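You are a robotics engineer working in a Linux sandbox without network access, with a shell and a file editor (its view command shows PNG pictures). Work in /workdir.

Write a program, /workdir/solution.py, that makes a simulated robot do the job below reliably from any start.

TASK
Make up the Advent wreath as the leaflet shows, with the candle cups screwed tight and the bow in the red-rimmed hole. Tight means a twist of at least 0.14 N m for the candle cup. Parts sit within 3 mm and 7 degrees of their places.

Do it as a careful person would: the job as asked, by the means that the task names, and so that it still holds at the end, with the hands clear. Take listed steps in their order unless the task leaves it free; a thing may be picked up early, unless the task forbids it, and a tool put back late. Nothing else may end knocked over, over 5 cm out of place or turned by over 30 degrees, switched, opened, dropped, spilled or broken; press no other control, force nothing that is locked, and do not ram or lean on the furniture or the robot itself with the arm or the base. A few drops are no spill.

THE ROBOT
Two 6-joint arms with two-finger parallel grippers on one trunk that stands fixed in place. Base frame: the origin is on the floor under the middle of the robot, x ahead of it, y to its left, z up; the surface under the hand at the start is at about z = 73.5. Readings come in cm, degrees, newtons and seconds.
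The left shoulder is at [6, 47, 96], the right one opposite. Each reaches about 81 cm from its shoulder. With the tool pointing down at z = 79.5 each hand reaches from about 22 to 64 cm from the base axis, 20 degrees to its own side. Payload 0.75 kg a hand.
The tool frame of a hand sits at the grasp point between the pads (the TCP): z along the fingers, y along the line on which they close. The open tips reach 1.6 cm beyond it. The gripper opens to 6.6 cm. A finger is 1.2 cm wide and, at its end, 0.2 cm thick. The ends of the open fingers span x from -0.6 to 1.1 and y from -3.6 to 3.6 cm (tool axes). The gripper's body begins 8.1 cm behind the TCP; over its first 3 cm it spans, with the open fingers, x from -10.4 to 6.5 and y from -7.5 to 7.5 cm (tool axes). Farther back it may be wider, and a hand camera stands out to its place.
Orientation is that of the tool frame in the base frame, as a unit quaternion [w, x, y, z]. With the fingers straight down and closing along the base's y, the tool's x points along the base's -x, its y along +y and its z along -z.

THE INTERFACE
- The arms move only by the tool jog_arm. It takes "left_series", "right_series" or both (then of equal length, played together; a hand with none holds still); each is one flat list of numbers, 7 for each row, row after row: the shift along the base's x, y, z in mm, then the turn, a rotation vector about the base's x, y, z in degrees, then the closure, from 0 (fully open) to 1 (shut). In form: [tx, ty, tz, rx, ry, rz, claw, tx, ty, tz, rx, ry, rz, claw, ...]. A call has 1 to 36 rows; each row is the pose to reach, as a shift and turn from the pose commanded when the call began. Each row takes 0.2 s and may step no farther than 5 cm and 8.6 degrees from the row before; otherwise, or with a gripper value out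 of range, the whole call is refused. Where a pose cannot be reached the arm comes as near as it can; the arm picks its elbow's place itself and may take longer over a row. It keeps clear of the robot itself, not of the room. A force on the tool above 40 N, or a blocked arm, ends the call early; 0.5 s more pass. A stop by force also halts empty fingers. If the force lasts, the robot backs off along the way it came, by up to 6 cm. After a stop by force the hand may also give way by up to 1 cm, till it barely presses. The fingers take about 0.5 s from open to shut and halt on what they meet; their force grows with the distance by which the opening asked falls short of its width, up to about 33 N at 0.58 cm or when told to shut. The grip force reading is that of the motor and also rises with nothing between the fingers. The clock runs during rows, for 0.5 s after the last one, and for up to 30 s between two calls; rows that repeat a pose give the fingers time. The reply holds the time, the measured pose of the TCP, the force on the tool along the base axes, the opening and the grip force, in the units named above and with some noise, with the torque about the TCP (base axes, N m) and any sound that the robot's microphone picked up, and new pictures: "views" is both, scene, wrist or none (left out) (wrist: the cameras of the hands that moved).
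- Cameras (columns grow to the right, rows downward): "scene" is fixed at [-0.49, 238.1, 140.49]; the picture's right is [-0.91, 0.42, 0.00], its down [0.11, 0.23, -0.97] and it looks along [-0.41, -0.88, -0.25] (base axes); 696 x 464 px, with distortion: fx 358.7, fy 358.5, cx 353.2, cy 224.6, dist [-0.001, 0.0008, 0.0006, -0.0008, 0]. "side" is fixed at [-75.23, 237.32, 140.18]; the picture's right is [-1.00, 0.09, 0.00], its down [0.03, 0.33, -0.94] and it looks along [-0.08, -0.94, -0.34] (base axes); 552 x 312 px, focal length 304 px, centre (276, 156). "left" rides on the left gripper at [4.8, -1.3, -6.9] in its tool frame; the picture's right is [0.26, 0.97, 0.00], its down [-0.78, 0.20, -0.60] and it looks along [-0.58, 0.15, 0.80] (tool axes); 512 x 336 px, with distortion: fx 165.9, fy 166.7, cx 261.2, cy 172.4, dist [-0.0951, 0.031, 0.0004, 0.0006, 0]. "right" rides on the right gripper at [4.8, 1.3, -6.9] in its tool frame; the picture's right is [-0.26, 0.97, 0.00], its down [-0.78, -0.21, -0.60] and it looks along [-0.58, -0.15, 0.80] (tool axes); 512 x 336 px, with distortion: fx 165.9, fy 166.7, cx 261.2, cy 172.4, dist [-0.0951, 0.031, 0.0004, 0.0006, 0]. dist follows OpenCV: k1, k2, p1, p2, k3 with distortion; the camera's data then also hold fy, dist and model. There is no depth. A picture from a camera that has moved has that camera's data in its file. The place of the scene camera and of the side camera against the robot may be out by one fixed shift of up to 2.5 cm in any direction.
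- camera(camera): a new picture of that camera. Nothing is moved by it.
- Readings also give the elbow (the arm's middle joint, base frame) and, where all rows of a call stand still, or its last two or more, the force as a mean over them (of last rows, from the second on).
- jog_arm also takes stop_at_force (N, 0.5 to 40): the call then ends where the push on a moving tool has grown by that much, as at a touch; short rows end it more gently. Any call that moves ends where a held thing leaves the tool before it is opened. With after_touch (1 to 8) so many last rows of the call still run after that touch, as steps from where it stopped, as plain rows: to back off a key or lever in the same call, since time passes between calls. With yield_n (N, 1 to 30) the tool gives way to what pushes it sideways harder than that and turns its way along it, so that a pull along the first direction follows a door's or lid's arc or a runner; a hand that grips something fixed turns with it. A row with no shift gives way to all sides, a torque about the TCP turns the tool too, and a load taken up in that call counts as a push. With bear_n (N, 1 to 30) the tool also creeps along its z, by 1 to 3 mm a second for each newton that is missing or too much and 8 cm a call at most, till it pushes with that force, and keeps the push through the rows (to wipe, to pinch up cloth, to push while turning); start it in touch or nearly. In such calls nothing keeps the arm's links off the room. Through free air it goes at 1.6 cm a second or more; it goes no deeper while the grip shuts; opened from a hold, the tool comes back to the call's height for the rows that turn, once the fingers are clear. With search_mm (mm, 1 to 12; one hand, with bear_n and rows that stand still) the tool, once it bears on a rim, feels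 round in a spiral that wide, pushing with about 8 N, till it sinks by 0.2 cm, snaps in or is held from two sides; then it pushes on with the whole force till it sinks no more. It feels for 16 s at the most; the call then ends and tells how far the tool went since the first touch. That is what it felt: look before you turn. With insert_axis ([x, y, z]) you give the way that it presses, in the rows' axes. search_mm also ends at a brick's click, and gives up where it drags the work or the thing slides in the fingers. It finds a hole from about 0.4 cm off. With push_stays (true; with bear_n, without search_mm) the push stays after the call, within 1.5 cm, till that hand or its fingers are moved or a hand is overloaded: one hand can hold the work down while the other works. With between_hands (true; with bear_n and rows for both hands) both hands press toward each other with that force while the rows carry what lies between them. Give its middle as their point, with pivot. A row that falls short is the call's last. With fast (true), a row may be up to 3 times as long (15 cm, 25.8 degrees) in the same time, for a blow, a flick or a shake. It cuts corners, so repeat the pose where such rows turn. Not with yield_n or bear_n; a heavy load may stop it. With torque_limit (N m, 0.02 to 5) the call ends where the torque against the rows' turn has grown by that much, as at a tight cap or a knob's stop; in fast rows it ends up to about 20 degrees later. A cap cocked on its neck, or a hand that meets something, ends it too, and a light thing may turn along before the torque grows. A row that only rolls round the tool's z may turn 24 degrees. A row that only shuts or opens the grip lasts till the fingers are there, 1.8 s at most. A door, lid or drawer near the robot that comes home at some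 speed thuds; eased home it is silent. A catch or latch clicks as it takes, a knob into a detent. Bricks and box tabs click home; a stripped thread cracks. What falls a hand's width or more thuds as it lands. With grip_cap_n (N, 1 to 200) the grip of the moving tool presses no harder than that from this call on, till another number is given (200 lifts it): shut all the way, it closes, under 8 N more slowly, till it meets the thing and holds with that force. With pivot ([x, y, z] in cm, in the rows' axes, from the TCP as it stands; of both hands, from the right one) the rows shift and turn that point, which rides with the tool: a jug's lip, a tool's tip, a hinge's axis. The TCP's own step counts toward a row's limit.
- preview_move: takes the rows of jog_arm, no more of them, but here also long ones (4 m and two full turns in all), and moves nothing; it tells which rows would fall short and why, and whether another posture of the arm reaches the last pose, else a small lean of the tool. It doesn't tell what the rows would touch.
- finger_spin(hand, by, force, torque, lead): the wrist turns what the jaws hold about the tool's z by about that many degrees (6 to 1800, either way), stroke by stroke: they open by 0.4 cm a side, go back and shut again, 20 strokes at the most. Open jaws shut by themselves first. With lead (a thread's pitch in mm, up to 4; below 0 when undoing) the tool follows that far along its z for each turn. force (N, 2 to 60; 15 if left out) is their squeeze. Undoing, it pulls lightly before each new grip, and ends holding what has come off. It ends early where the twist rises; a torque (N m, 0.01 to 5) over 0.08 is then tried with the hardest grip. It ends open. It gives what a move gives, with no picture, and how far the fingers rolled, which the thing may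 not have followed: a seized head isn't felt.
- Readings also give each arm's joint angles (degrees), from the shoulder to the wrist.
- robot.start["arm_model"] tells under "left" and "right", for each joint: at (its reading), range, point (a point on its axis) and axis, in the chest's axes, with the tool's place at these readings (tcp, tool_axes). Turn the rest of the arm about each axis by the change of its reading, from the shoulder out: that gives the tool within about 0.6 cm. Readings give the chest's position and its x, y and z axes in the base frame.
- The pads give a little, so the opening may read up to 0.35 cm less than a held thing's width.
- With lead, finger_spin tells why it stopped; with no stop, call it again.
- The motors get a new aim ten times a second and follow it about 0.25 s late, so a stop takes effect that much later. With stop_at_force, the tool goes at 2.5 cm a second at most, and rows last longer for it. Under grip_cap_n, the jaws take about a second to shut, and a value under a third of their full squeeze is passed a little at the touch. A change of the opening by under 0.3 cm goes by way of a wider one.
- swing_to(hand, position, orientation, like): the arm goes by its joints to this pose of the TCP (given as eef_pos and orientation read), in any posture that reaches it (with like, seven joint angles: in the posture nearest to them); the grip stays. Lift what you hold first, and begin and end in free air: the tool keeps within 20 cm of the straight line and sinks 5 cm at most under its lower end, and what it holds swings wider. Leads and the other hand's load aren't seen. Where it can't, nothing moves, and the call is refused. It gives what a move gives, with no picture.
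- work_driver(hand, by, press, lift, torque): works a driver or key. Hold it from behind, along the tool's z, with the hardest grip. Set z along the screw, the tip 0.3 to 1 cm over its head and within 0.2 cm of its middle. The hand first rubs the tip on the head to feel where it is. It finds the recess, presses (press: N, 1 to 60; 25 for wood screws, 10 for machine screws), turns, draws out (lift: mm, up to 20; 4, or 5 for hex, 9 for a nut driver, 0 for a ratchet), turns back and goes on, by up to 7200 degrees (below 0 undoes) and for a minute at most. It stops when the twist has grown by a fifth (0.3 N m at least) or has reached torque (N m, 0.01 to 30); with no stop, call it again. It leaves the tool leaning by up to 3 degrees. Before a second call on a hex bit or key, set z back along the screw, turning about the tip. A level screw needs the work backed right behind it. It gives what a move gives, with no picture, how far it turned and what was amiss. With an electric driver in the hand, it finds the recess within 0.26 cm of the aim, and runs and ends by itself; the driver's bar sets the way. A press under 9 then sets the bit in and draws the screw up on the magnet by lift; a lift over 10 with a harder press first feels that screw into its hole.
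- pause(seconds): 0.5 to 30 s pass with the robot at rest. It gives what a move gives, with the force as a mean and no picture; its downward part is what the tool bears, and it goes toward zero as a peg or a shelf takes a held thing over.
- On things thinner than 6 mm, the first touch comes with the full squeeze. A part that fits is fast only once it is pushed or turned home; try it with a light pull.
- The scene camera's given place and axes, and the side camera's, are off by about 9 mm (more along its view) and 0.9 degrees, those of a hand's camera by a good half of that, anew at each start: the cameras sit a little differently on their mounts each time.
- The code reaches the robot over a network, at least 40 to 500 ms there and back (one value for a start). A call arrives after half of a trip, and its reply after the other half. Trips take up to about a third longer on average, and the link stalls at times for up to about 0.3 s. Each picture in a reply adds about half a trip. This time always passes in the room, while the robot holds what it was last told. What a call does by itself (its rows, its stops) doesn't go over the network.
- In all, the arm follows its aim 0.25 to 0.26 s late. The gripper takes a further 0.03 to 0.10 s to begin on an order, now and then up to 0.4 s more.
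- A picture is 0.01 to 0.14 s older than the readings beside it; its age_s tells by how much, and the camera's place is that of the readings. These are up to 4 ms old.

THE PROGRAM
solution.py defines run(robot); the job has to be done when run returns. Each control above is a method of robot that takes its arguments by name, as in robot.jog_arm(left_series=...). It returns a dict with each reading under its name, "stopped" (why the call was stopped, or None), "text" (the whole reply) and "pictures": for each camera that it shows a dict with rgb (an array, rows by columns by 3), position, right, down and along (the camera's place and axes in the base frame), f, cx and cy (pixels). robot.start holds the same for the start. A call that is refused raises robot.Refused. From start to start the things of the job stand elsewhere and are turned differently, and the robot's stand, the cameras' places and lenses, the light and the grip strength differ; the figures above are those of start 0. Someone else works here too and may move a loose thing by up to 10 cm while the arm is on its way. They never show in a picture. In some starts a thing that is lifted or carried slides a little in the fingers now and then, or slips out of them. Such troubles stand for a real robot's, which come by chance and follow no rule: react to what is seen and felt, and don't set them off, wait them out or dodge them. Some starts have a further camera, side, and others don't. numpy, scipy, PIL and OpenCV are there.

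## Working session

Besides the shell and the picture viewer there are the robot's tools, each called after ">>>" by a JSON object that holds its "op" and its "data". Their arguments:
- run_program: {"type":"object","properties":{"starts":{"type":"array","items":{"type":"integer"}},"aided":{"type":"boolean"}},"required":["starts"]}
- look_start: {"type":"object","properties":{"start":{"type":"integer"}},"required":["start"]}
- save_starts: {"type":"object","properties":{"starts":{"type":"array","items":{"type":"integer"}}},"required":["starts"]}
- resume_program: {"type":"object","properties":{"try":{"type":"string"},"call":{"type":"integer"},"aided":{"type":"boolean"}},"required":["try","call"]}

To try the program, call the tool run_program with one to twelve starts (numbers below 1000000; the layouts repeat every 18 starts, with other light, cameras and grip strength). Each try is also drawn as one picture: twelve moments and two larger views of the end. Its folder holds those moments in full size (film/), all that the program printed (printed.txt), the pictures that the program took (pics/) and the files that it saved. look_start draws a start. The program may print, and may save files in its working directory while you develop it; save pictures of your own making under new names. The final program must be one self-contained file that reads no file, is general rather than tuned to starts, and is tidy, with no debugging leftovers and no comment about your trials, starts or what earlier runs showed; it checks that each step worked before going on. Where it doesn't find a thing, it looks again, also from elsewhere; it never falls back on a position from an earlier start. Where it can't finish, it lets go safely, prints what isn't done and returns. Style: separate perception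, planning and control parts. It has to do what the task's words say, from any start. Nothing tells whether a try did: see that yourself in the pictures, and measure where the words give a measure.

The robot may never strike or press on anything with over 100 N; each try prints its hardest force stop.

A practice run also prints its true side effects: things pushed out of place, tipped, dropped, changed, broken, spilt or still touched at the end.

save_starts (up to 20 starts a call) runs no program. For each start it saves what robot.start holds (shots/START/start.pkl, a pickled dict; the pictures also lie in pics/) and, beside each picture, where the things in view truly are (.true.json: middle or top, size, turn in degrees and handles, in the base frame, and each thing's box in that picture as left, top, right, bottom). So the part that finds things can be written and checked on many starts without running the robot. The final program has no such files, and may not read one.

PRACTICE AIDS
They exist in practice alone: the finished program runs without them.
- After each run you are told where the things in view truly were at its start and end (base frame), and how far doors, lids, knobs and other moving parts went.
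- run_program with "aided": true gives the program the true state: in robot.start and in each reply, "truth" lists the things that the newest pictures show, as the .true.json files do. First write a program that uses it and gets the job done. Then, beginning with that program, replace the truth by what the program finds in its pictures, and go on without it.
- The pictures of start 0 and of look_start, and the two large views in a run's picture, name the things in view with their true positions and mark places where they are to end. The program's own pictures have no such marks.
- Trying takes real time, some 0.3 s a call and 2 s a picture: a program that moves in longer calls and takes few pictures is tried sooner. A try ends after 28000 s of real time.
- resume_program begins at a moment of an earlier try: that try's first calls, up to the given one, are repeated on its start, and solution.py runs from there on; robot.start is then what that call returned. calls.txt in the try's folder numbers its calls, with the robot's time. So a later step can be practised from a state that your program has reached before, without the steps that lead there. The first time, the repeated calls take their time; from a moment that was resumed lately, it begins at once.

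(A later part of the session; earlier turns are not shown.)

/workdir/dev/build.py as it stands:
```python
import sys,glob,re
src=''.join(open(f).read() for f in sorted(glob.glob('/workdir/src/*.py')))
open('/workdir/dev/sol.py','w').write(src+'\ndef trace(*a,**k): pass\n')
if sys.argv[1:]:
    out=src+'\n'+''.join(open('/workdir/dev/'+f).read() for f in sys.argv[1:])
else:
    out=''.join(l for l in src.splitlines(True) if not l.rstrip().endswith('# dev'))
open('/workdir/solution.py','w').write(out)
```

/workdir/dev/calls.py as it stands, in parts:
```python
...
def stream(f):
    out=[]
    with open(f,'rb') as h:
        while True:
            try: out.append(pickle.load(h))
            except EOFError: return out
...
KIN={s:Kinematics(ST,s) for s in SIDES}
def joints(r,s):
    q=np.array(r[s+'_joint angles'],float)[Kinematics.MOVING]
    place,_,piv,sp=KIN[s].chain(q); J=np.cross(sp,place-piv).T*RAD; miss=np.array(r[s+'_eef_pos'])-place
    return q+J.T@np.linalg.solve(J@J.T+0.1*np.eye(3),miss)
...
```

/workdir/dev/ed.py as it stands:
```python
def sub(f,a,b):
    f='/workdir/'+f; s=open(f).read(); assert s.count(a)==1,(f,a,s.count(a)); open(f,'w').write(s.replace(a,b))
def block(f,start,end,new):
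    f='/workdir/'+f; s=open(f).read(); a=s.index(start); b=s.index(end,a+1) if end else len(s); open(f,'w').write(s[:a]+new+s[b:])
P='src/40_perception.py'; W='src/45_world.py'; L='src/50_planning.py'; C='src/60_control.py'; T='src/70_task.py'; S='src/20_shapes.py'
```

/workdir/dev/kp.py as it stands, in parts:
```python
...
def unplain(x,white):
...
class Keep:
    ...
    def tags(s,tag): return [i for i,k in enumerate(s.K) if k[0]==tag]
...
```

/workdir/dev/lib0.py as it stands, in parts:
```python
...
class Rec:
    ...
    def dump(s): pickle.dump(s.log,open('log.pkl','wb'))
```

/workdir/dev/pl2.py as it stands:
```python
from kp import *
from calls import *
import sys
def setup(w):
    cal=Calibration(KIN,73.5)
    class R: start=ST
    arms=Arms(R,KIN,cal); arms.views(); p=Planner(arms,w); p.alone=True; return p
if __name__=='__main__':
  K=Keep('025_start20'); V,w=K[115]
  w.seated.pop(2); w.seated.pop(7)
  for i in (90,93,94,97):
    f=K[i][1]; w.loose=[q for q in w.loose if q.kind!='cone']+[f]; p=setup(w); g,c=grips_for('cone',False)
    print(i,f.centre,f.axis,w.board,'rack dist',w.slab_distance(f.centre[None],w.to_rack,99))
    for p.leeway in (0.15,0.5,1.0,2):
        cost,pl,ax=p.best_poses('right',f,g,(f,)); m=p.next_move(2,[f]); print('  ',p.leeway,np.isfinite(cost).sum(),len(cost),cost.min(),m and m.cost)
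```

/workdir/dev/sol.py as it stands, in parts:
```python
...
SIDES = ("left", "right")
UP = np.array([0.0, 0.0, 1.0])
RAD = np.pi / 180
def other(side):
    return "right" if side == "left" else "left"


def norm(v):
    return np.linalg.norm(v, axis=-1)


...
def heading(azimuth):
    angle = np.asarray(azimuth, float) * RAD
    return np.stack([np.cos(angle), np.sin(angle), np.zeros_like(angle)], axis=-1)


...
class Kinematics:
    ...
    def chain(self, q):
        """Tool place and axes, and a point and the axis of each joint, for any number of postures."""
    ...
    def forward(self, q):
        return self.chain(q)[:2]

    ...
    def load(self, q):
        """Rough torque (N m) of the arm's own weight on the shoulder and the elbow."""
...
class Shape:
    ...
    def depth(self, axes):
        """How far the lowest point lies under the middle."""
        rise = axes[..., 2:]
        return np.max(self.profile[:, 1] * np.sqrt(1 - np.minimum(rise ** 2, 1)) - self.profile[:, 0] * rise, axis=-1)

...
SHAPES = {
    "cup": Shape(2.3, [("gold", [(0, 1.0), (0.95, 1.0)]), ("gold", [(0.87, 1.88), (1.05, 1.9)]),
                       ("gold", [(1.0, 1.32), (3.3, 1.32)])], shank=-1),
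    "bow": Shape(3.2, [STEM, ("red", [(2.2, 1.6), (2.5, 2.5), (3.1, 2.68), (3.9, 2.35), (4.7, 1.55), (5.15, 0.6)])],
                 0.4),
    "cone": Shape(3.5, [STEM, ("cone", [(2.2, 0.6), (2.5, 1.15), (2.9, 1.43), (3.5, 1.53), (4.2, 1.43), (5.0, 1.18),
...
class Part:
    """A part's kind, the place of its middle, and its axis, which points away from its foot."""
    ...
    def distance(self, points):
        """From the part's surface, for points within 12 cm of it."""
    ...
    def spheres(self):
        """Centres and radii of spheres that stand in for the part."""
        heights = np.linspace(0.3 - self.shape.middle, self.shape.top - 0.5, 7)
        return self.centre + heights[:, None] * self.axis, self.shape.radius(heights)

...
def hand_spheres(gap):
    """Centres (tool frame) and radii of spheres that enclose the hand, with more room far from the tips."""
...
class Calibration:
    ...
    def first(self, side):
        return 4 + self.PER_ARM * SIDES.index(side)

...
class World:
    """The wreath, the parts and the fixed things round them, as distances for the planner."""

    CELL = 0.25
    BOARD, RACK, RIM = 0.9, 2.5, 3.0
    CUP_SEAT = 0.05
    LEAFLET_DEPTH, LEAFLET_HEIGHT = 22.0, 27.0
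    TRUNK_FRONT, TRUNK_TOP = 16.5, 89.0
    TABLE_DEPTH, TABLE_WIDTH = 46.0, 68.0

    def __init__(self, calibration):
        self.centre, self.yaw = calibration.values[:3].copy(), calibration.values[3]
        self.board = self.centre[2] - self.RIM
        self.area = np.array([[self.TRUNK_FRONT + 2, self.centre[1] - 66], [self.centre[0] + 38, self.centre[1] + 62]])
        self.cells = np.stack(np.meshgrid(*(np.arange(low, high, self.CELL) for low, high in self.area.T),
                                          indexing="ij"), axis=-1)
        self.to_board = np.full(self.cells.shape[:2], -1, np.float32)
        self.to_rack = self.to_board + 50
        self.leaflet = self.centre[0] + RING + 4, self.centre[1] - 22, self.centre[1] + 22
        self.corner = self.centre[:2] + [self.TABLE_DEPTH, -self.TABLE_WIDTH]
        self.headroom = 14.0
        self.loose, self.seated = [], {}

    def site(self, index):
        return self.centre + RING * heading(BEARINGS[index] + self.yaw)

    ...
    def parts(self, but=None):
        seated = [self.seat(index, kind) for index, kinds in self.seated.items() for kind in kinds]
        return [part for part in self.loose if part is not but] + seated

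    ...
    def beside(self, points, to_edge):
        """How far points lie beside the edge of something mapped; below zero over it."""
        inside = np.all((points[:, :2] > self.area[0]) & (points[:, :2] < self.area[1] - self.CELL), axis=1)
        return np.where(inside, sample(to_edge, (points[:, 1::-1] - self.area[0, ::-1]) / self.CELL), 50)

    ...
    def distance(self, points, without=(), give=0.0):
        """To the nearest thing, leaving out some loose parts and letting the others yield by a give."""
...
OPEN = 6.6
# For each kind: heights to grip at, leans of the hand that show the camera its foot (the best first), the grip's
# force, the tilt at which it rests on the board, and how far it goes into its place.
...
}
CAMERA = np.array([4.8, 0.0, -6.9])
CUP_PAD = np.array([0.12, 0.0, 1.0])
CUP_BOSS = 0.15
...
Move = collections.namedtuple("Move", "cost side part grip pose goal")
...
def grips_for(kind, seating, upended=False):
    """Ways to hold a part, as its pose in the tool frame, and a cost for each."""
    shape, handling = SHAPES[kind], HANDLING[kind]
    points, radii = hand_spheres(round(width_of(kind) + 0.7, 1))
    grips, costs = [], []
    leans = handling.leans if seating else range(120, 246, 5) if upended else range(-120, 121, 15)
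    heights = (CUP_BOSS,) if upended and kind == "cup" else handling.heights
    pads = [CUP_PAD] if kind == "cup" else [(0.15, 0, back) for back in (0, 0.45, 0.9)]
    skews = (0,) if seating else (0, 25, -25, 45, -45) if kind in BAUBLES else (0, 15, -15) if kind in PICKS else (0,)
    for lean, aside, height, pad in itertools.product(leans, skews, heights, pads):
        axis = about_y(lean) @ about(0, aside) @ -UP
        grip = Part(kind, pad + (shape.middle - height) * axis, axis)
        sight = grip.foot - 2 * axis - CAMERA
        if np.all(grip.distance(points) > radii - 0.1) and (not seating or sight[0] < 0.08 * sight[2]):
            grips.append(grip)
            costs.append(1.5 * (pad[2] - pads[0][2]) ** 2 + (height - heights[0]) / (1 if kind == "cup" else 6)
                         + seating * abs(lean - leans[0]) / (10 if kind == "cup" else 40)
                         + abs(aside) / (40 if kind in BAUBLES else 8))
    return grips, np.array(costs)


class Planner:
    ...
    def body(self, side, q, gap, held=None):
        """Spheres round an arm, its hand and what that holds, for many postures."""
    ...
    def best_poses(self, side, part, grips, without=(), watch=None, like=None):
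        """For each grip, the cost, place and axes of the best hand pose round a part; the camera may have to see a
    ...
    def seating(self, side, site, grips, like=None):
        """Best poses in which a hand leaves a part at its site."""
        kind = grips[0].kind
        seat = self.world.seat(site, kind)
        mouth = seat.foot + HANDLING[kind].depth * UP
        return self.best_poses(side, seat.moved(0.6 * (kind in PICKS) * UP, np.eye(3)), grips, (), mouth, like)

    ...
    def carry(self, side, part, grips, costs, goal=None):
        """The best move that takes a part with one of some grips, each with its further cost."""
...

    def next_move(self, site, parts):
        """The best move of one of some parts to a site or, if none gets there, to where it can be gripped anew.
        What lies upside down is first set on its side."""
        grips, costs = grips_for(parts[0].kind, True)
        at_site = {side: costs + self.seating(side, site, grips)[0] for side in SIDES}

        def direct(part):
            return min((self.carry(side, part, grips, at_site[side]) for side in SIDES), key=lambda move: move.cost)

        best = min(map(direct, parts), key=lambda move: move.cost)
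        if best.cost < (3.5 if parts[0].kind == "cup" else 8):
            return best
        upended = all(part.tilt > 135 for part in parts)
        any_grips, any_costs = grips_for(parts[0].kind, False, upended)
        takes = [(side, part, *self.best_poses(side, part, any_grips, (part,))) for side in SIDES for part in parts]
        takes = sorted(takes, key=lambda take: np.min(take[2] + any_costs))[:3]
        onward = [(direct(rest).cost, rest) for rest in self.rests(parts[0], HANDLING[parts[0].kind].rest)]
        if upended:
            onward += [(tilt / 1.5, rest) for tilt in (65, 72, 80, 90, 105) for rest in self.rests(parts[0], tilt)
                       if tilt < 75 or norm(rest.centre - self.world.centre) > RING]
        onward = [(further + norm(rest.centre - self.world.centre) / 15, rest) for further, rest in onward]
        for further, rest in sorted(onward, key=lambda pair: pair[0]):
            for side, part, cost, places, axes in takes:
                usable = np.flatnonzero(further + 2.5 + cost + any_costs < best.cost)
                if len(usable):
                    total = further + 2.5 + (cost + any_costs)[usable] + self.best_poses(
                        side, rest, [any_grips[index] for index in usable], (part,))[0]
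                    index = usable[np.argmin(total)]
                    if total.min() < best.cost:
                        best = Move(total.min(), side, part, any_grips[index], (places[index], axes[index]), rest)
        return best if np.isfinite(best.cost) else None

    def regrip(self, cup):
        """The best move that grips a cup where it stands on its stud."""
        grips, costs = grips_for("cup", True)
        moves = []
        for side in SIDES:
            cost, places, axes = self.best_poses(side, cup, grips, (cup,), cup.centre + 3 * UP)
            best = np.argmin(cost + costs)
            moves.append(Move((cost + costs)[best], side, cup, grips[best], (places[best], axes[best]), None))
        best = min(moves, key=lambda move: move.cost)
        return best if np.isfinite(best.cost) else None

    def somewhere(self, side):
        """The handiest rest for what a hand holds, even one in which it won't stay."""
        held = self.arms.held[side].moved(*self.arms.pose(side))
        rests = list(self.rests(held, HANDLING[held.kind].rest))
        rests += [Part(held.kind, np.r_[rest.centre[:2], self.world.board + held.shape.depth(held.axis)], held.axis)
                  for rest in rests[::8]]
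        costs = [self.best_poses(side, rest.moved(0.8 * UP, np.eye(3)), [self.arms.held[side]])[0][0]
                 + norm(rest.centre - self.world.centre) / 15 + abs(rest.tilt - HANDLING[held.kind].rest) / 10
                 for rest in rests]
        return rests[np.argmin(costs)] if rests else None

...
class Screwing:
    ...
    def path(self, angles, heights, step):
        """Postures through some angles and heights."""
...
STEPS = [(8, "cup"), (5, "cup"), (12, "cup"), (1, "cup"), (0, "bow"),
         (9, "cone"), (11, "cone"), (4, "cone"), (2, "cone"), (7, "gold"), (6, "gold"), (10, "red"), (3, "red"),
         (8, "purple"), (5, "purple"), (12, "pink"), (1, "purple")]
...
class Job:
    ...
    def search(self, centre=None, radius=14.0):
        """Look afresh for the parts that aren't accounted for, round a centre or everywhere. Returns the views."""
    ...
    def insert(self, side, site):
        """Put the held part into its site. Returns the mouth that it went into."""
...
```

```bash
cd /workdir/dev; cat calls.py; sed -n 120,245p ../src/10_geometry.py
```

```text
from sol import *
import pickle
np.set_printoptions(precision=2,suppress=True,linewidth=220)
def stream(f):
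    out=[]
    with open(f,'rb') as h:
        while True:
            try: out.append(pickle.load(h))
            except EOFError: return out
ST=pickle.load(open('/workdir/shots/0/start.pkl','rb'))
KIN={s:Kinematics(ST,s) for s in SIDES}
def joints(r,s):
    q=np.array(r[s+'_joint angles'],float)[Kinematics.MOVING]
    place,_,piv,sp=KIN[s].chain(q); J=np.cross(sp,place-piv).T*RAD; miss=np.array(r[s+'_eef_pos'])-place
    return q+J.T@np.linalg.solve(J@J.T+0.1*np.eye(3),miss)
def tau(r,s):
    q=joints(r,s); place,_,piv,sp=KIN[s].chain(q)
    return np.cross(sp,place-piv)@np.array(r[s+'_wrist_force'])/100+sp@np.array(r[s+'_wrist_torque'])
def show(C,a,b,s):
    for n,name,kw,r,*_ in C[a-1:b]:
        p=C[n-2][3]; ser=kw.get(s+'_series')
        if ser is None: continue
        row=np.array(ser[-7:-1]); q0=joints(p,s); place,_,piv,sp=KIN[s].chain(q0)
        J=np.vstack([np.cross(sp,place-piv).T*RAD*10,sp.T]); dq=np.linalg.solve(J,row)
        f=lambda v,k='%5.2f':' '.join(k%x for x in v)
        print(n,len(ser)//7,'cmd',f(row[:3],'%5.1f'),'got',f(10*(np.array(r[s+'_eef_pos'])-p[s+'_eef_pos']),'%5.1f'),'| dqc',f(dq[:5]),'| dq',f((joints(r,s)-q0)[:5]),'| tau',f(tau(r,s)[:5]))
    print(q0)


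def corner_distance(a, b):
    """From a solid between two square faces, given the distances from each."""
    return np.hypot(np.maximum(a, 0), np.maximum(b, 0)) + np.minimum(np.maximum(a, b), 0)


class Kinematics:
    """One arm: base yaw, shoulder, elbow and a spherical wrist."""

    MOVING = [0, 1, 3, 4, 5, 6]
    UPPER = np.array([5.955, 0.0, 30.0])
    FORE = 30.0
    HAND = 19.975

    def __init__(self, start, side):
        model = start["arm_model"][side]
        self.shoulder = np.round(np.add(start["chest position"], model["point"][1]), 1)
        self.sense = np.sign(model["axis"][0][2])
        self.limits = np.array(model["range"], float)[self.MOVING]

    def chain(self, q):
        """Tool place and axes, and a point and the axis of each joint, for any number of postures."""
        base = about_z(self.sense * q[..., 0])
        upper = base @ about_y(q[..., 1])
        fore = upper @ about_y(q[..., 2])
        rolled = fore @ about_z(self.sense * q[..., 3])
        axes = rolled @ about_y(q[..., 4]) @ about_z(self.sense * q[..., 5])
        elbow = self.shoulder + upper @ self.UPPER
        wrist = elbow + fore[..., 2] * self.FORE
        shoulder = np.broadcast_to(self.shoulder, elbow.shape)
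        points = np.stack([shoulder, shoulder, elbow, wrist, wrist, wrist], axis=-2)
        spins = np.stack([self.sense * base[..., 2], base[..., 1], base[..., 1], self.sense * fore[..., 2],
                          rolled[..., 1], self.sense * axes[..., 2]], axis=-2)
        return wrist + axes[..., 2] * self.HAND, axes, points, spins

    def forward(self, q):
        return self.chain(q)[:2]

    def solutions(self, places, axes):
        """Elbow-up joint angles for many poses, with the wrist bent either way; NaN out of reach."""
        reach = places - axes[..., 2] * self.HAND - self.shoulder
        out, span, upper = np.hypot(reach[..., 0], reach[..., 1]), norm(reach), norm(self.UPPER)
        cosine = (span ** 2 - upper ** 2 - self.FORE ** 2) / (2 * upper * self.FORE)
        bend = np.arccos(np.where(np.abs(cosine) <= 1, cosine, np.nan))
        crook = np.arctan2(self.UPPER[0], self.UPPER[2])
        lead = np.arctan2(self.FORE * np.sin(bend), upper + self.FORE * cosine)
        yaw = azimuth_of(reach)
        shoulder = (np.arctan2(out, reach[..., 2]) - lead - crook) / RAD
        elbow = (bend + crook) / RAD
        m = np.swapaxes(about_z(yaw) @ about_y(shoulder + elbow), -1, -2) @ axes
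        pitch = np.arccos(np.clip(m[..., 2, 2], -1, 1)) / RAD
        roll = self.sense * np.arctan2(m[..., 1, 2], m[..., 0, 2]) / RAD
        spin = self.sense * np.arctan2(m[..., 2, 1], -m[..., 2, 0]) / RAD
        return np.array([np.stack([self.sense * yaw, shoulder, elbow, wrap(roll + half), sign * pitch,
                                   wrap(spin + half)], axis=-1) for half, sign in ((0, 1), (180, -1))])

    def inverse(self, place, axes, near=None):
        """The joint angles nearest to given ones, else those with the least forearm roll; None out of reach."""
        both = self.solutions(np.asarray(place, float), axes)
        if np.isnan(both).any():
            return None
        if near is None:
            return both[np.argmin(np.abs(both[:, 3]) + 1e3 * ~self.allows(both))]
        steps = wrap(both - near)
        return near + steps[np.argmin(norm(steps))]

    def allows(self, q, margin=4.0):
        return np.all((q > self.limits[:, 0] + margin) & (q < self.limits[:, 1] - margin), axis=-1)

    def load(self, q):
        """Rough torque (N m) of the arm's own weight on the shoulder and the elbow."""
        _, axes, points, spins = self.chain(q)
        elbow, wrist = points[2], points[3]
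        weights = np.array([8.0, 7.2, 6.6])
        centres = np.array([0.3 * self.shoulder + 0.7 * elbow, 0.38 * elbow + 0.62 * wrist,
                            wrist + 9 * axes[:, 2]])
        outward = np.cross(spins[1], UP)
        return np.array([weights @ ((centres - self.shoulder) @ outward),
                         weights[1:] @ ((centres[1:] - elbow) @ outward)]) / 100


class View:
    """A hand camera's picture together with the joint readings it was taken at."""

    def __init__(self, picture, side, joints, gap):
        self.rgb, self.side, self.joints, self.gap = picture["rgb"], side, joints, gap
        self.focal = np.array([picture["f"], picture.get("fy", picture["f"])])
        self.centre = np.array([picture["cx"], picture["cy"]])
        self.dist = np.array(picture.get("dist", np.zeros(5)), float)
        self.height, self.width = self.rgb.shape[:2]
        self.place = np.array(picture["position"], float)
        self.axes = Rotation.from_matrix(
            np.array([picture["right"], picture["down"], picture["along"]]).T).as_matrix()
        self.tool = None

    def project(self, points):
        """Pixels of points; those behind the camera land far outside the picture."""
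        local = (np.asarray(points, float) - self.place) @ self.axes
        flat = local[..., :2] / np.maximum(local[..., 2:], 1e-3)
        x, y = flat[..., 0], flat[..., 1]
        k1, k2, p1, p2, k3 = self.dist
        r2 = np.minimum(x * x + y * y, 4.0)
        scale = 1 + r2 * (k1 + r2 * (k2 + r2 * k3))
        bent = np.stack([x * scale + 2 * p1 * x * y + p2 * (r2 + 2 * x * x),
                         y * scale + 2 * p2 * x * y + p1 * (r2 + 2 * y * y)], axis=-1)
        return bent * self.focal + self.centre

    def flatten(self, pixels):
        """Undistorted coordinates on the plane one unit ahead of the camera."""
        matrix = np.array([[self.focal[0], 0, self.centre[0]], [0, self.focal[1], self.centre[1]], [0, 0, 1]])
        pixels = np.asarray(pixels, float)
        flat = cv2.undistortPointsIter(pixels.reshape(-1, 1, 2), matrix, self.dist, None, None, (3, 30, 1e-6))
        return flat.reshape(pixels.shape)

    def rays(self, pixels):
        flat = self.flatten(pixels)
        return unit(np.concatenate([flat, np.ones_like(flat[..., :1])], axis=-1)) @ self.axes.T

    def on_level(self, pixels, z):
        rays = self.rays(pixels)
        return self.place + rays * ((z - self.place[2]) / np.minimum(rays[..., 2:], -1e-3))

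    def inside(self, pixels, margin=0):
        x, y = pixels[..., 0], pixels[..., 1]
        return (x >= margin) & (x <= self.width - 1 - margin) & (y >= margin) & (y <= self.height - 1 - margin)
```

```bash
cd /workdir/dev; export OMP_NUM_THREADS=1; cat > sb4.py <<'E'
from calls import *
import glob,re
hits=[]; ok=[]
for f in sorted(glob.glob('/workdir/runs/02[5-9]_start*/calls.pkl')):
    try: C=stream(f)
    except Exception as e: continue
    for n,name,kw,r in C:
        for s in SIDES:
            if s+'_series' not in kw: continue
            t=[l for l in r['text'].split('\n') if "robot's body" in l and l.startswith(s)]
            q=joints(r,s); qo=joints(r,other(s))
            if t:
                rows=len(kw[s+'_series'])//7; m=re.search(r'row (\d+): .*short by ([\d.]+) cm and ([\d.]+)',t[0])
                place,axes,pts,_=KIN[s].chain(q)
                hits.append((f.split('/')[3],n,s,rows,m.groups(),q,place,axes,pts[3],qo))
            else: ok.append((s,q))
for h in hits: print(h[0],h[1],h[2],h[3],h[4],h[5].round(),'tcp',h[6].round(),'wrist',h[8].round(),'z',h[7][:,2].round(1),'x',h[7][:,0].round(1),'other',KIN[other(h[2])].forward(h[9])[0].round())
pickle.dump((hits,ok),open('/tmp/w/body.pkl','wb')); print(len(ok))
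E
mkdir -p /tmp/w; python3 sb4.py | sed -E 's/ +/ /g; s/\[ /[/g; s/ \]/]/g' | cut -c1-230
```

```text
025_start24 45 right 19 ('17', '1.3', '8.0') [-67. -42. 152. 26. 94. -7.] tcp [16. -48. 96.] wrist [11. -59. 112.] z [0.3 0.5 -0.8] x [-0.5 0.8 0.3] other [28. 36. 102.]
026_start29 624 right 7 ('1', '0.3', '0.0') [21. 8. 154. -75. 36. -57.] tcp [30. -50. 80.] wrist [24. -40. 96.] z [0.3 -0.5 -0.8] x [0.8 -0.4 0.5] other [28. 36. 102.]
026_start29 625 right 10 ('5', '0.6', '0.0') [21. 7. 154. -74. 35. -58.] tcp [30. -50. 80.] wrist [24. -40. 97.] z [0.3 -0.5 -0.8] x [0.8 -0.4 0.5] other [28. 36. 102.]
026_start34 102 right 2 ('2', '0.0', '0.0') [36. 42. 76. -8. 58. 34.] tcp [50. -18. 80.] wrist [47. -17. 100.] z [0.1 -0.1 -1.] x [-1. -0.1 -0.1] other [44. -13. 83.]
027_start47 655 right 9 ('3', '0.6', '0.0') [12. 3. 160. -93. 26. -35.] tcp [29. -51. 80.] wrist [22. -44. 97.] z [0.4 -0.4 -0.9] x [0.6 -0.6 0.5] other [28. 36. 103.]
027_start47 656 right 10 ('7', '0.7', '0.0') [10. 5. 159. -97. 26. -31.] tcp [30. -52. 79.] wrist [22. -44. 96.] z [0.4 -0.4 -0.9] x [0.6 -0.6 0.5] other [28. 36. 103.]
027_start53 456 left 21 ('19', '0.5', '2.0') [43. 35. 128. 113. 62. 66.] tcp [25. 8. 82.] wrist [29. 26. 89.] z [-0.2 -0.9 -0.3] x [0.7 -0.4 0.6] other [28. 1. 83.]
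028_start55 251 right 23 ('21', '0.5', '2.0') [38. 32. 134. 119. 64. 60.] tcp [27. -11. 83.] wrist [28. -30. 89.] z [-0.1 0.9 -0.3] x [0.7 0.3 0.6] other [34. -3. 84.]
028_start70 510 left 15 ('13', '0.3', '2.0') [56. 37. 111. 126. 37. 77.] tcp [27. -3. 81.] wrist [27. 15. 91.] z [-0. -0.9 -0.5] x [0.7 -0.3 0.6] other [29. -10. 81.]
029_start101 827 right 7 ('2', '0.3', '0.0') [14. 6. 153. -68. 29. -76.] tcp [30. -50. 80.] wrist [25. -42. 97.] z [0.2 -0.4 -0.9] x [0.8 -0.4 0.4] other [28. 36. 103.]
029_start101 828 right 10 ('2', '0.5', '1.0') [14. 6. 153. -68. 29. -76.] tcp [30. -51. 80.] wrist [25. -42. 97.] z [0.2 -0.4 -0.9] x [0.8 -0.4 0.4] other [28. 36. 103.]
029_start102 434 left 16 ('13', '0.1', '5.0') [70. 39. 94. -30. 84. -34.] tcp [28. 17. 81.] wrist [22. 4. 95.] z [0.3 0.6 -0.7] x [0.3 0.6 0.7] other [28. -37. 103.]
029_start102 438 left 16 ('14', '0.2', '10.0') [70. 40. 93. -30. 84. -34.] tcp [28. 17. 81.] wrist [22. 4. 95.] z [0.3 0.7 -0.7] x [0.3 0.6 0.7] other [28. -37. 103.]
029_start102 443 left 5 ('3', '2.4', '2.0') [68. 38. 93. -31. 87. -48.] tcp [29. 18. 83.] wrist [23. 4. 96.] z [0.3 0.7 -0.7] x [0.5 0.5 0.7] other [28. -37. 103.]
029_start102 448 left 13 ('10', '0.6', '6.0') [66. 36. 98. -21. 79. -47.] tcp [26. 19. 80.] wrist [24. 7. 96.] z [0.1 0.6 -0.8] x [0.5 0.7 0.6] other [28. -37. 103.]
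029_start102 453 left 11 ('9', '1.4', '7.0') [66. 39. 94. -26. 84. -48.] tcp [28. 19. 81.] wrist [24. 6. 95.] z [0.2 0.7 -0.7] x [0.5 0.6 0.6] other [28. -37. 103.]
029_start102 458 left 14 ('12', '1.4', '9.0') [66. 37. 96. -23. 82. -49.] tcp [27. 19. 81.] wrist [25. 6. 96.] z [0.1 0.6 -0.8] x [0.5 0.6 0.6] other [28. -37. 103.]
029_start102 462 left 14 ('12', '0.2', '7.0') [69. 41. 92. -29. 86. -38.] tcp [28. 17. 81.] wrist [23. 4. 95.] z [0.3 0.7 -0.7] x [0.4 0.6 0.7] other [28. -37. 103.]
029_start102 468 left 13 ('11', '1.0', '5.0') [66. 38. 95. -27. 82. -47.] tcp [28. 19. 81.] wrist [24. 6. 95.] z [0.2 0.6 -0.7] x [0.5 0.6 0.6] other [28. -37. 103.]
029_start104 586 right 22 ('20', '0.6', '3.0') [45. 30. 126. 106. 51. 81.] tcp [25. -7. 82.] wrist [29. -24. 92.] z [-0.2 0.9 -0.5] x [0.7 0.5 0.5] other [30. 0. 83.]
029_start105 542 right 10 ('6', '0.6', '8.0') [59. 15. 136. -85. 35. -20.] tcp [34. -23. 82.] wrist [20. -23. 97.] z [0.7 0. -0.7] x [0.7 -0.4 0.6] other [28. 36. 103.]
029_start106 609 right 20 ('18', '1.1', '9.0') [72. 35. 99. -61. 55. -50.] tcp [34. -8. 82.] wrist [20. -6. 96.] z [0.7 -0.1 -0.7] x [0.6 -0.2 0.7] other [28. 37. 102.]
029_start106 610 right 7 ('1', '1.2', '1.0') [72. 35. 99. -62. 55. -50.] tcp [34. -7. 82.] wrist [20. -6. 96.] z [0.7 -0.1 -0.7] x [0.6 -0.2 0.7] other [28. 37. 102.]
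029_start106 611 right 8 ('1', '1.2', '7.0') [72. 35. 99. -62. 55. -50.] tcp [34. -8. 82.] wrist [20. -6. 96.] z [0.7 -0.1 -0.7] x [0.6 -0.2 0.7] other [28. 37. 102.]
029_start106 612 right 7 ('1', '0.9', '1.0') [72. 35. 99. -62. 55. -50.] tcp [34. -8. 82.] wrist [20. -6. 96.] z [0.7 -0.1 -0.7] x [0.6 -0.2 0.7] other [28. 37. 102.]
63798
```

```bash
cd /workdir/dev; export OMP_NUM_THREADS=1; cat > sb5.py <<'E'
from calls import *
hits,ok=pickle.load(open('/tmp/w/body.pkl','rb'))
cen,rad=hand_spheres(4.0)
def front(s,Q):
    p,a=KIN[s].forward(Q); P=p[:,None]+cen@np.swapaxes(a,1,2)
    x=np.where(P[...,2]-rad<89,P[...,0]-rad,99); i=x.argmin(1); return x.min(1),P[np.arange(len(Q)),i],i
for h in hits:
    x,P,i=front(h[2],h[5][None]); print(h[0],h[1],x.round(1),P[0].round(1),cen[i[0]])
for s in SIDES:
    Q=np.array([q for t,q in ok if t==s]); x,P,i=front(s,Q); o=np.argsort(x)
    print(s,np.histogram(x,[0,15,16,16.5,17,17.5,18,18.5,19,20,21,22])[0])
    last=None
    for k in o[:60]:
        if last is None or norm(P[k]-last)>2: print('  ',x[k].round(1),P[k].round(1),cen[i[k]]); last=P[k]
E
python3 sb5.py | sed -E 's/ +/ /g; s/\[ /[/g; s/ \]/]/g' | cut -c1-130 | head -70
```

```text
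025_start24 45 [99.] [9.1 -55.3 100.8] [-0.5 -5.6 -9.4]
026_start29 624 [17.3] [20.4 -42.2 84.4] [-8.2 0.8 -10.3]
026_start29 625 [17.1] [20.2 -42.1 84.6] [-8.2 0.8 -10.3]
026_start34 102 [41.5] [43.6 -16.8 87.4] [5. 1.2 -7.7]
027_start47 655 [16.9] [20. -42.9 84.4] [-8.2 0.8 -10.3]
027_start47 656 [17.3] [20.4 -43.4 83.9] [-8.2 0.8 -10.3]
027_start53 456 [17.4] [20.5 20.3 81.] [-8.2 0.8 -10.3]
028_start55 251 [17.8] [20.9 -22.5 81.3] [-8.2 -0.8 -10.3]
028_start70 510 [17.6] [20.7 8.7 82.] [-8.2 0.8 -10.3]
029_start101 827 [17.2] [20.3 -44. 85.7] [-8.2 0.8 -10.3]
029_start101 828 [17.2] [20.3 -44. 85.7] [-8.2 0.8 -10.3]
029_start102 434 [16.4] [19.6 13.4 87.3] [-0.5 -5.6 -9.4]
029_start102 438 [16.6] [19.8 13.3 87.3] [-0.5 -5.6 -9.4]
029_start102 443 [17.8] [20.9 7.3 84.1] [-8.2 -0.8 -10.3]
029_start102 448 [17.1] [20.3 15.3 88.6] [-0.5 -5.6 -9.4]
029_start102 453 [18.2] [21.3 7.9 82.8] [-8.2 -0.8 -10.3]
029_start102 458 [17.7] [20.8 7.8 83.7] [-8.2 -0.8 -10.3]
029_start102 462 [16.9] [20.1 13.1 87.5] [-0.5 -5.6 -9.4]
029_start102 468 [18.1] [21.3 15.1 88.4] [-0.5 -5.6 -9.4]
029_start104 586 [17.5] [20.6 -19.4 83.4] [-8.2 -0.8 -10.3]
029_start105 542 [17.8] [20.9 -20.1 84.5] [-8.2 0.8 -10.3]
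029_start106 609 [18.] [21.1 -5.5 85.9] [-6.5 0.8 -12.]
029_start106 610 [18.] [21.1 -5.6 85.8] [-6.5 0.8 -12.]
029_start106 611 [17.9] [21. -5.6 85.7] [-6.5 0.8 -12.]
029_start106 612 [17.9] [21. -5.6 85.6] [-6.5 0.8 -12.]
left [0 4 7 37 62 80 114 161 242 293 675]
 15.5 [19.7 -7.4 93.2] [0. 0. -20.]
 15.9 [19.1 13.4 91.7] [-0.5 -5.6 -9.4]
 16.2 [19.4 0.9 90.7] [-0.5 5.6 -9.4]
 16.4 [18.5 -15.4 88.3] [5. 1.2 -7.7]
 16.4 [19.5 8.2 89.7] [-8.2 -0.8 -10.3]
 16.5 [20.7 -8.9 92.8] [0. 0. -13.]
 16.5 [18.6 -15.5 88.2] [5. 1.2 -7.7]
 16.6 [20.8 -9. 92.7] [0. 0. -13.]
 16.6 [19.7 25.2 88.9] [-8.2 0.8 -10.3]
 16.6 [20.8 -9. 92.6] [0. 0. -13.]
 16.6 [19.7 25.2 84.1] [-8.2 0.8 -10.3]
 16.6 [19.8 13. 92.1] [-0.5 -5.6 -9.4]
 16.6 [20.8 -6.3 92.] [0. 0. -16.5]
 16.7 [19.8 25.2 84.] [-8.2 0.8 -10.3]
 16.8 [21. -8.7 92.6] [0. 0. -13.]
 16.8 [21. 0.1 90.6] [0. 0. -20.]
 16.8 [21. -8.7 92.6] [0. 0. -13.]
 16.8 [20. 5.6 91.] [-0.5 5.6 -9.4]
 16.9 [20. 8.6 85.2] [-8.2 -0.8 -10.3]
 16.9 [20. 26.2 85.6] [-8.2 0.8 -10.3]
 16.9 [20. 8.7 85.2] [-8.2 -0.8 -10.3]
 16.9 [21.1 -5.4 92.2] [0. 0. -20.]
 16.9 [20.1 -4.3 89.3] [-0.5 5.6 -9.4]
 16.9 [21.1 -8.7 92.4] [0. 0. -13.]
 16.9 [20.1 2.4 91.4] [-0.5 5.6 -9.4]
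 16.9 [20.1 -4.3 89.3] [-0.5 5.6 -9.4]
 16.9 [20. 8.6 85.3] [-8.2 -0.8 -10.3]
 16.9 [19. -16.7 87.5] [5. 1.2 -7.7]
 16.9 [20. 8.7 85.8] [-8.2 -0.8 -10.3]
 17.0 [20.2 -4.3 89.3] [-0.5 5.6 -9.4]
 17.0 [20.1 8.6 86.] [-8.2 -0.8 -10.3]
 17.0 [21.2 -0.4 91.] [0. 0. -16.5]
 17.0 [19.1 -16.8 87.5] [5. 1.2 -7.7]
 17.0 [21.2 -5.4 92.3] [0. 0. -20.]
 17.0 [19.1 -16.8 87.5] [5. 1.2 -7.7]
 17.0 [21.2 -0.4 91.] [0. 0. -16.5]
 17.0 [21.2 -1.3 92.8] [0. 0. -16.5]
 17.0 [20.2 -4.4 89.2] [-0.5 5.6 -9.4]
 17.0 [20.1 8.6 89.4] [-8.2 -0.8 -10.3]
 17.1 [21.3 -0.4 90.9] [0. 0. -16.5]
 17.1 [19.2 -16.8 87.4] [5. 1.2 -7.7]
 17.1 [18.1 -7.1 89.7] [1.47 -2.8 -2.2]
 17.1 [20.3 -6.6 88.6] [-0.5 5.6 -9.4]
right [1 5 7 51 149 81 84 108 269 221 383]
```

```bash
cd /workdir/dev; export OMP_NUM_THREADS=1; grep -n "\.rest\b" ../src/*.py | cut -c1-150; cat > /tmp/e30.py <<'E'
import sys; sys.path.insert(0,'/workdir/dev')
from ed import *
block(L,'# For each kind: heights','CAMERA = ','''# For each kind: heights to grip at, leans of the hand that show the camera its foot, the grip's force, the tilts
# at which to let go of it on the board, and how far it goes into its place. The best choices come first.
Handling = collections.namedtuple("Handling", "heights leans squeeze tilts depth")
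PICK_LEANS = (45, 52, 38, 60, 67)
CANDLE_LEANS = (45, 35, 25, 55, 65)
HANDLING = {
    "cup": Handling((2.05, 2.25, 2.45), (0, 10, -10, 18, -18, 26, -26), 40, (0, 53, 65, 72, 80, 90, 105), 0.75),
    "bow": Handling((3.1,), PICK_LEANS, 40, (48, 65, 72, 80, 90, 105), 2.2),
    "cone": Handling((3.55,), PICK_LEANS, 40, (93, 65, 40), 2.2),
    "gold": Handling((4.22,), PICK_LEANS, 20, (71, 45, 95), 2.2),
    "red": Handling((4.22,), PICK_LEANS, 20, (71, 45, 95), 2.2),
    "purple": Handling((5.5, 7, 8.5, 10), CANDLE_LEANS, 20, (0, 90), 2.2),
    "pink": Handling((5.5, 7, 8.5, 10), CANDLE_LEANS, 20, (0, 90), 2.2),
}
''')
block(L,'    leans = handling.leans if seating','    pads = ','''    holds = list(itertools.product(handling.leans if seating else range(-120, 121, 15), handling.heights))
    if upended:
        holds += itertools.product(range(125, 240, 5), (CUP_BOSS,) if kind == "cup" else handling.heights)
''')
sub(L,'for lean, aside, height, pad in itertools.product(leans, skews, heights, pads):','for (lean, height), aside, pad in itertools.product(holds, skews, pads):')
sub(L,'''            costs.append(1.5 * (pad[2] - pads[0][2]) ** 2 + (height - heights[0]) / (1 if kind == "cup" else 6)
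                         + seating * abs(lean - leans[0]) / (10 if kind == "cup" else 40)
''','''            costs.append(1.5 * (pad[2] - pads[0][2]) ** 2
                         + abs(height - handling.heights[0]) / (1 if kind == "cup" else 6)
                         + seating * abs(lean - handling.leans[0]) / (10 if kind == "cup" else 40)
''')
block(L,'    def next_move','    def regrip','''    def next_move(self, site, parts):
        """The best move of one of some parts to a site or, if none gets there, to where it can be gripped anew.
        What lies far tipped over may be righted in stages."""
        kind, tipped = parts[0].kind, min(part.tilt for part in parts)
        grips, costs = grips_for(kind, True)
        at_site = {side: costs + self.seating(side, site, grips)[0] for side in SIDES}

        def direct(part):
            return min((self.carry(side, part, grips, at_site[side]) for side in SIDES), key=lambda move: move.cost)

        best = min(map(direct, parts), key=lambda move: move.cost)
        if best.cost < (3.5 if kind == "cup" else 8):
            return best
        any_grips, any_costs = grips_for(kind, False, tipped > 100)
        takes = [(side, part, *self.best_poses(side, part, any_grips, (part,))) for side in SIDES for part in parts]
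        takes = sorted(takes, key=lambda take: np.min(take[2] + any_costs))[:3]
        for rank, tilt in enumerate(HANDLING[kind].tilts):
            bother, at_most = 2.5 + 7 * rank, 15 if tipped > max(100, tilt + 15) else np.inf
            if bother + np.min(takes[0][2] + any_costs) >= best.cost:
                break
            onward = [(bother + min(direct(rest).cost, at_most) + norm(rest.centre - self.world.centre) / 15, rest)
                      for rest in self.rests(parts[0], tilt)]
            for further, rest in sorted(onward, key=lambda pair: pair[0]):
                for side, part, cost, places, axes in takes:
                    usable = np.flatnonzero(further + cost + any_costs < best.cost)
                    if len(usable):
                        total = further + (cost + any_costs)[usable] + self.best_poses(
                            side, rest, [any_grips[index] for index in usable], (part,))[0]
                        index = usable[np.argmin(total)]
                        if total.min() < best.cost:
                            best = Move(total.min(), side, part, any_grips[index], (places[index], axes[index]), rest)
        return best if np.isfinite(best.cost) else None

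''')
sub(L,'''        rests = list(self.rests(held, HANDLING[held.kind].rest))
''','''        tilt = HANDLING[held.kind].tilts[0]
        rests = list(self.rests(held, tilt))
''')
sub(L,'''                 + norm(rest.centre - self.world.centre) / 15 + abs(rest.tilt - HANDLING[held.kind].rest) / 10
                 for rest in rests]''','''                 + norm(rest.centre - self.world.centre) / 15 + abs(rest.tilt - tilt) / 10 for rest in rests]''')
sub(W,'TRUNK_FRONT, TRUNK_TOP = 16.5, 89.0','TRUNK_FRONT, TRUNK_TOP = 17.2, 89.0')
sub(W,'[[self.TRUNK_FRONT + 2, self.centre[1] - 66]','[[self.TRUNK_FRONT + 1.3, self.centre[1] - 66]')
E
python3 /tmp/e30.py; python3 build.py tr.py; grep -n "\.rest\b" ../src/*.py | cut -c1-150; grep -n "inspect cup" ../runs/029_start105/dev.log | sed -n 8,11p | cut -c1-140;  grep -n "inspect cup" ../runs/029_start106/dev.log | tail -2 | cut -c1-140; python3 - <<'E'
from kp import *
for r in ('029_start102','029_start105','029_start106'):
    K=Keep(r); print(r,K.tags('survey'),K.tags('search')[:8],K.tags('wreath'))
E
```

```text
../src/50_planning.py:231:        onward = [(direct(rest).cost, rest) for rest in self.rests(parts[0], HANDLING[parts[0].kind].rest)]
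../src/50_planning.py:261:        rests = list(self.rests(held, HANDLING[held.kind].rest))
../src/50_planning.py:265:                 + norm(rest.centre - self.world.centre) / 15 + abs(rest.tilt - HANDLING[held.kind].rest) / 10
380:[416]   inspect cup [56.56 12.09 75.75] [ 0.02 -0.06  0.  ] 106 0.68 #29
387:[421]   inspect cup [56.53 12.17 75.77] [-0.02  0.08  0.01] 103 0.62 #30
393:[425]   inspect cup [56.56 12.1  75.78] [ 0.02 -0.07  0.01] 106 0.67 #31
399:[430]   inspect cup [56.58 12.1  75.79] [0.03 0.   0.01] 107 0.72 #32
1220:[1260]   inspect cup [27.29  4.72 76.32] [0.02 0.04 0.05] 109 0.71 #202
1226:[1264]   inspect cup [27.24  4.79 76.27] [-0.04  0.06 -0.04] 107 0.83 #203
029_start102 [1] [] []
029_start105 [1] [13, 17, 47, 48, 56, 107, 152] [12, 16, 46, 55, 106, 151]
029_start106 [1] [21] [151]
```

```bash
cd /workdir/dev; export OMP_NUM_THREADS=1; cat > b9.py <<'E'
from pl2 import *
import time
def plan(p,site,f):
    t=time.time()
    for p.leeway in (0.15,0.4,0.7,1.2):
        m=p.next_move(site,[f])
        if m: break
    return m,'%s %s'%(p.leeway,m and (m.side,round(float(m.cost),1),m.grip.axis,m.goal and (m.goal.centre.round(),round(m.goal.tilt)))),round(time.time()-t,1)
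if __name__=='__main__':
  for r,i,wi in (('029_start102',29,1),('029_start105',30,17),('029_start106',203,21)):
    K=Keep(r); w=K[wi][1]; f=K[i][1]
    w.seated={s:['cup'] for s in (8,5,12)}; w.loose=[q for q in w.loose if q.kind!='cup']+[f]
    print(r,f.centre,f.axis,w.leaflet,*plan(setup(w),1,f)[1:])
E
python3 b9.py
```

```text
029_start102 [27.95 19.98 75.9 ] [-0.66 -0.69 -0.28] [np.float64(58.5), np.float64(-14.861633159856659), np.float64(25.13836684014334)] 0.15 ('left', 11.7, array([ 1.,  0., -0.]), (array([38.,  5., 77.]), 53)) 1.6
029_start105 [56.53 12.17 75.77] [-0.33  0.92 -0.22] [np.float64(58.0), np.float64(-20.472623769980956), np.float64(20.527376230019044)] 0.7 ('left', 19.4, array([ 1.,  0., -0.]), (array([38., -0., 77.]), 53)) 1.6
029_start106 [27.24  4.79 76.27] [-0.63 -0.72 -0.3 ] [np.float64(57.75), np.float64(-31.097040803213815), np.float64(10.402959196786185)] 0.15 ('left', 11.2, array([ 1.,  0., -0.]), (array([41., -7., 77.]), 53)) 1.6
```

```bash
cd /workdir/dev; export OMP_NUM_THREADS=1; cat > b10.py <<'E'
from b9 import *
import glob,copy
seed=int(sys.argv[1]); rng=np.random.default_rng(seed); t0=time.time()
runs=[r.split('/')[-1] for r in sorted(glob.glob('/workdir/runs/02[78]_start*'))][seed::2]
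TILTS={'cup':[0,53,105,180],'bow':[0,48,180],'cone':[93],'gold':[71],'red':[71],'purple':[0,90],'pink':[0,90]}
res=collections.defaultdict(list)
for r in runs:
    try: K=Keep(r,old=True); W0=unplain(K.K[K.tags('survey')[0]][1][1],None)
    except Exception as e: print(r,e); continue
    for trial in range(14):
        w=copy.deepcopy(W0); k=rng.integers(len(STEPS)); site,kind=STEPS[k]
        for s,kd in STEPS[:k]:
            c=[q for q in w.loose if q.kind==kd]
            if c: w.loose.remove(c[rng.integers(len(c))])
            w.seated.setdefault(s,[]).append(kd)
        c=[q for q in w.loose if q.kind==kind]
        if not c: continue
        o=c[rng.integers(len(c))]; w.loose.remove(o); tilt=rng.choice(TILTS[kind]); mode=rng.choice(['moved','dropped'])
        for _ in range(200):
            ax=heading(rng.uniform(0,360))*np.sin(tilt*RAD)+UP*np.cos(tilt*RAD)
            base=o.centre if mode=='moved' else w.site(site)+rng.uniform(0,1)**2*(o.centre-w.site(site))
            xy=base[:2]+10*np.sqrt(rng.uniform())*heading(rng.uniform(0,360))[:2]
            f=Part(kind,[*xy,w.board+SHAPES[kind].depth(ax)],ax); P,R=f.spheres(); P=P.copy(); P[:,2]=np.maximum(P[:,2],w.board+R+0.02)
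            if np.all(w.distance(P)>R-0.05) and w.beside(f.centre[None],w.to_board)[0]<0: break
        else: continue
        w.loose.append(f); m,txt,dt=plan(setup(w),site,f); res[kind,int(tilt),str(mode)].append((m is not None,dt))
        if m is None: print(r,site,kind,tilt,mode,f.centre,f.axis,'ring',w.centre[:2],'leaf',round(w.leaflet[0]),dt,flush=True)
    if time.time()-t0>480: break
print({k:(sum(a for a,_ in v),len(v),max(d for _,d in v)) for k,v in sorted(res.items())})
E
(python3 b10.py 0 > /tmp/b10_0.txt 2>&1 &  python3 b10.py 1 > /tmp/b10_1.txt 2>&1; wait); cat /tmp/b10_0.txt /tmp/b10_1.txt | sed -E 's/ +/ /g; s/\[ /[/g; s/ \]/]/g'
```

```text
{('bow', 0, 'moved'): (2, 2, 0.0), ('bow', 48, 'dropped'): (1, 1, 0.0), ('bow', 180, 'dropped'): (1, 1, 3.0), ('bow', 180, 'moved'): (3, 3, 4.4), ('cone', 93, 'dropped'): (23, 23, 0.9), ('cone', 93, 'moved'): (18, 18, 0.7), ('cup', 0, 'dropped'): (2, 2, 0.3), ('cup', 0, 'moved'): (6, 6, 0.4), ('cup', 53, 'dropped'): (4, 4, 0.4), ('cup', 53, 'moved'): (5, 5, 1.5), ('cup', 105, 'dropped'): (4, 4, 1.1), ('cup', 105, 'moved'): (8, 8, 2.2), ('cup', 180, 'dropped'): (5, 5, 5.5), ('cup', 180, 'moved'): (5, 5, 4.8), ('gold', 71, 'dropped'): (9, 9, 0.9), ('gold', 71, 'moved'): (9, 9, 1.0), ('pink', 0, 'dropped'): (1, 1, 0.1), ('pink', 90, 'dropped'): (5, 5, 1.1), ('pink', 90, 'moved'): (1, 1, 0.1), ('purple', 0, 'dropped'): (7, 7, 0.1), ('purple', 0, 'moved'): (6, 6, 0.1), ('purple', 90, 'dropped'): (18, 18, 0.7), ('purple', 90, 'moved'): (5, 5, 0.7), ('red', 71, 'dropped'): (8, 8, 1.0), ('red', 71, 'moved'): (10, 10, 1.0)}
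{('bow', 0, 'dropped'): (2, 2, 0.0), ('bow', 0, 'moved'): (1, 1, 0.0), ('bow', 48, 'dropped'): (2, 2, 0.0), ('bow', 48, 'moved'): (2, 2, 0.0), ('bow', 180, 'dropped'): (2, 2, 5.1), ('cone', 93, 'dropped'): (26, 26, 0.9), ('cone', 93, 'moved'): (26, 26, 0.8), ('cup', 0, 'dropped'): (6, 6, 0.1), ('cup', 0, 'moved'): (5, 5, 0.4), ('cup', 53, 'dropped'): (2, 2, 0.1), ('cup', 53, 'moved'): (5, 5, 0.4), ('cup', 105, 'dropped'): (9, 9, 2.7), ('cup', 180, 'dropped'): (4, 4, 4.0), ('cup', 180, 'moved'): (1, 1, 2.3), ('gold', 71, 'dropped'): (9, 9, 0.9), ('gold', 71, 'moved'): (10, 10, 0.9), ('pink', 0, 'dropped'): (2, 2, 0.1), ('pink', 0, 'moved'): (1, 1, 0.1), ('pink', 90, 'dropped'): (3, 3, 1.5), ('pink', 90, 'moved'): (2, 2, 0.8), ('purple', 0, 'dropped'): (5, 5, 0.1), ('purple', 0, 'moved'): (6, 6, 0.1), ('purple', 90, 'dropped'): (10, 10, 0.8), ('purple', 90, 'moved'): (6, 6, 0.9), ('red', 71, 'dropped'): (7, 7, 0.9), ('red', 71, 'moved'): (11, 11, 0.9)}
```

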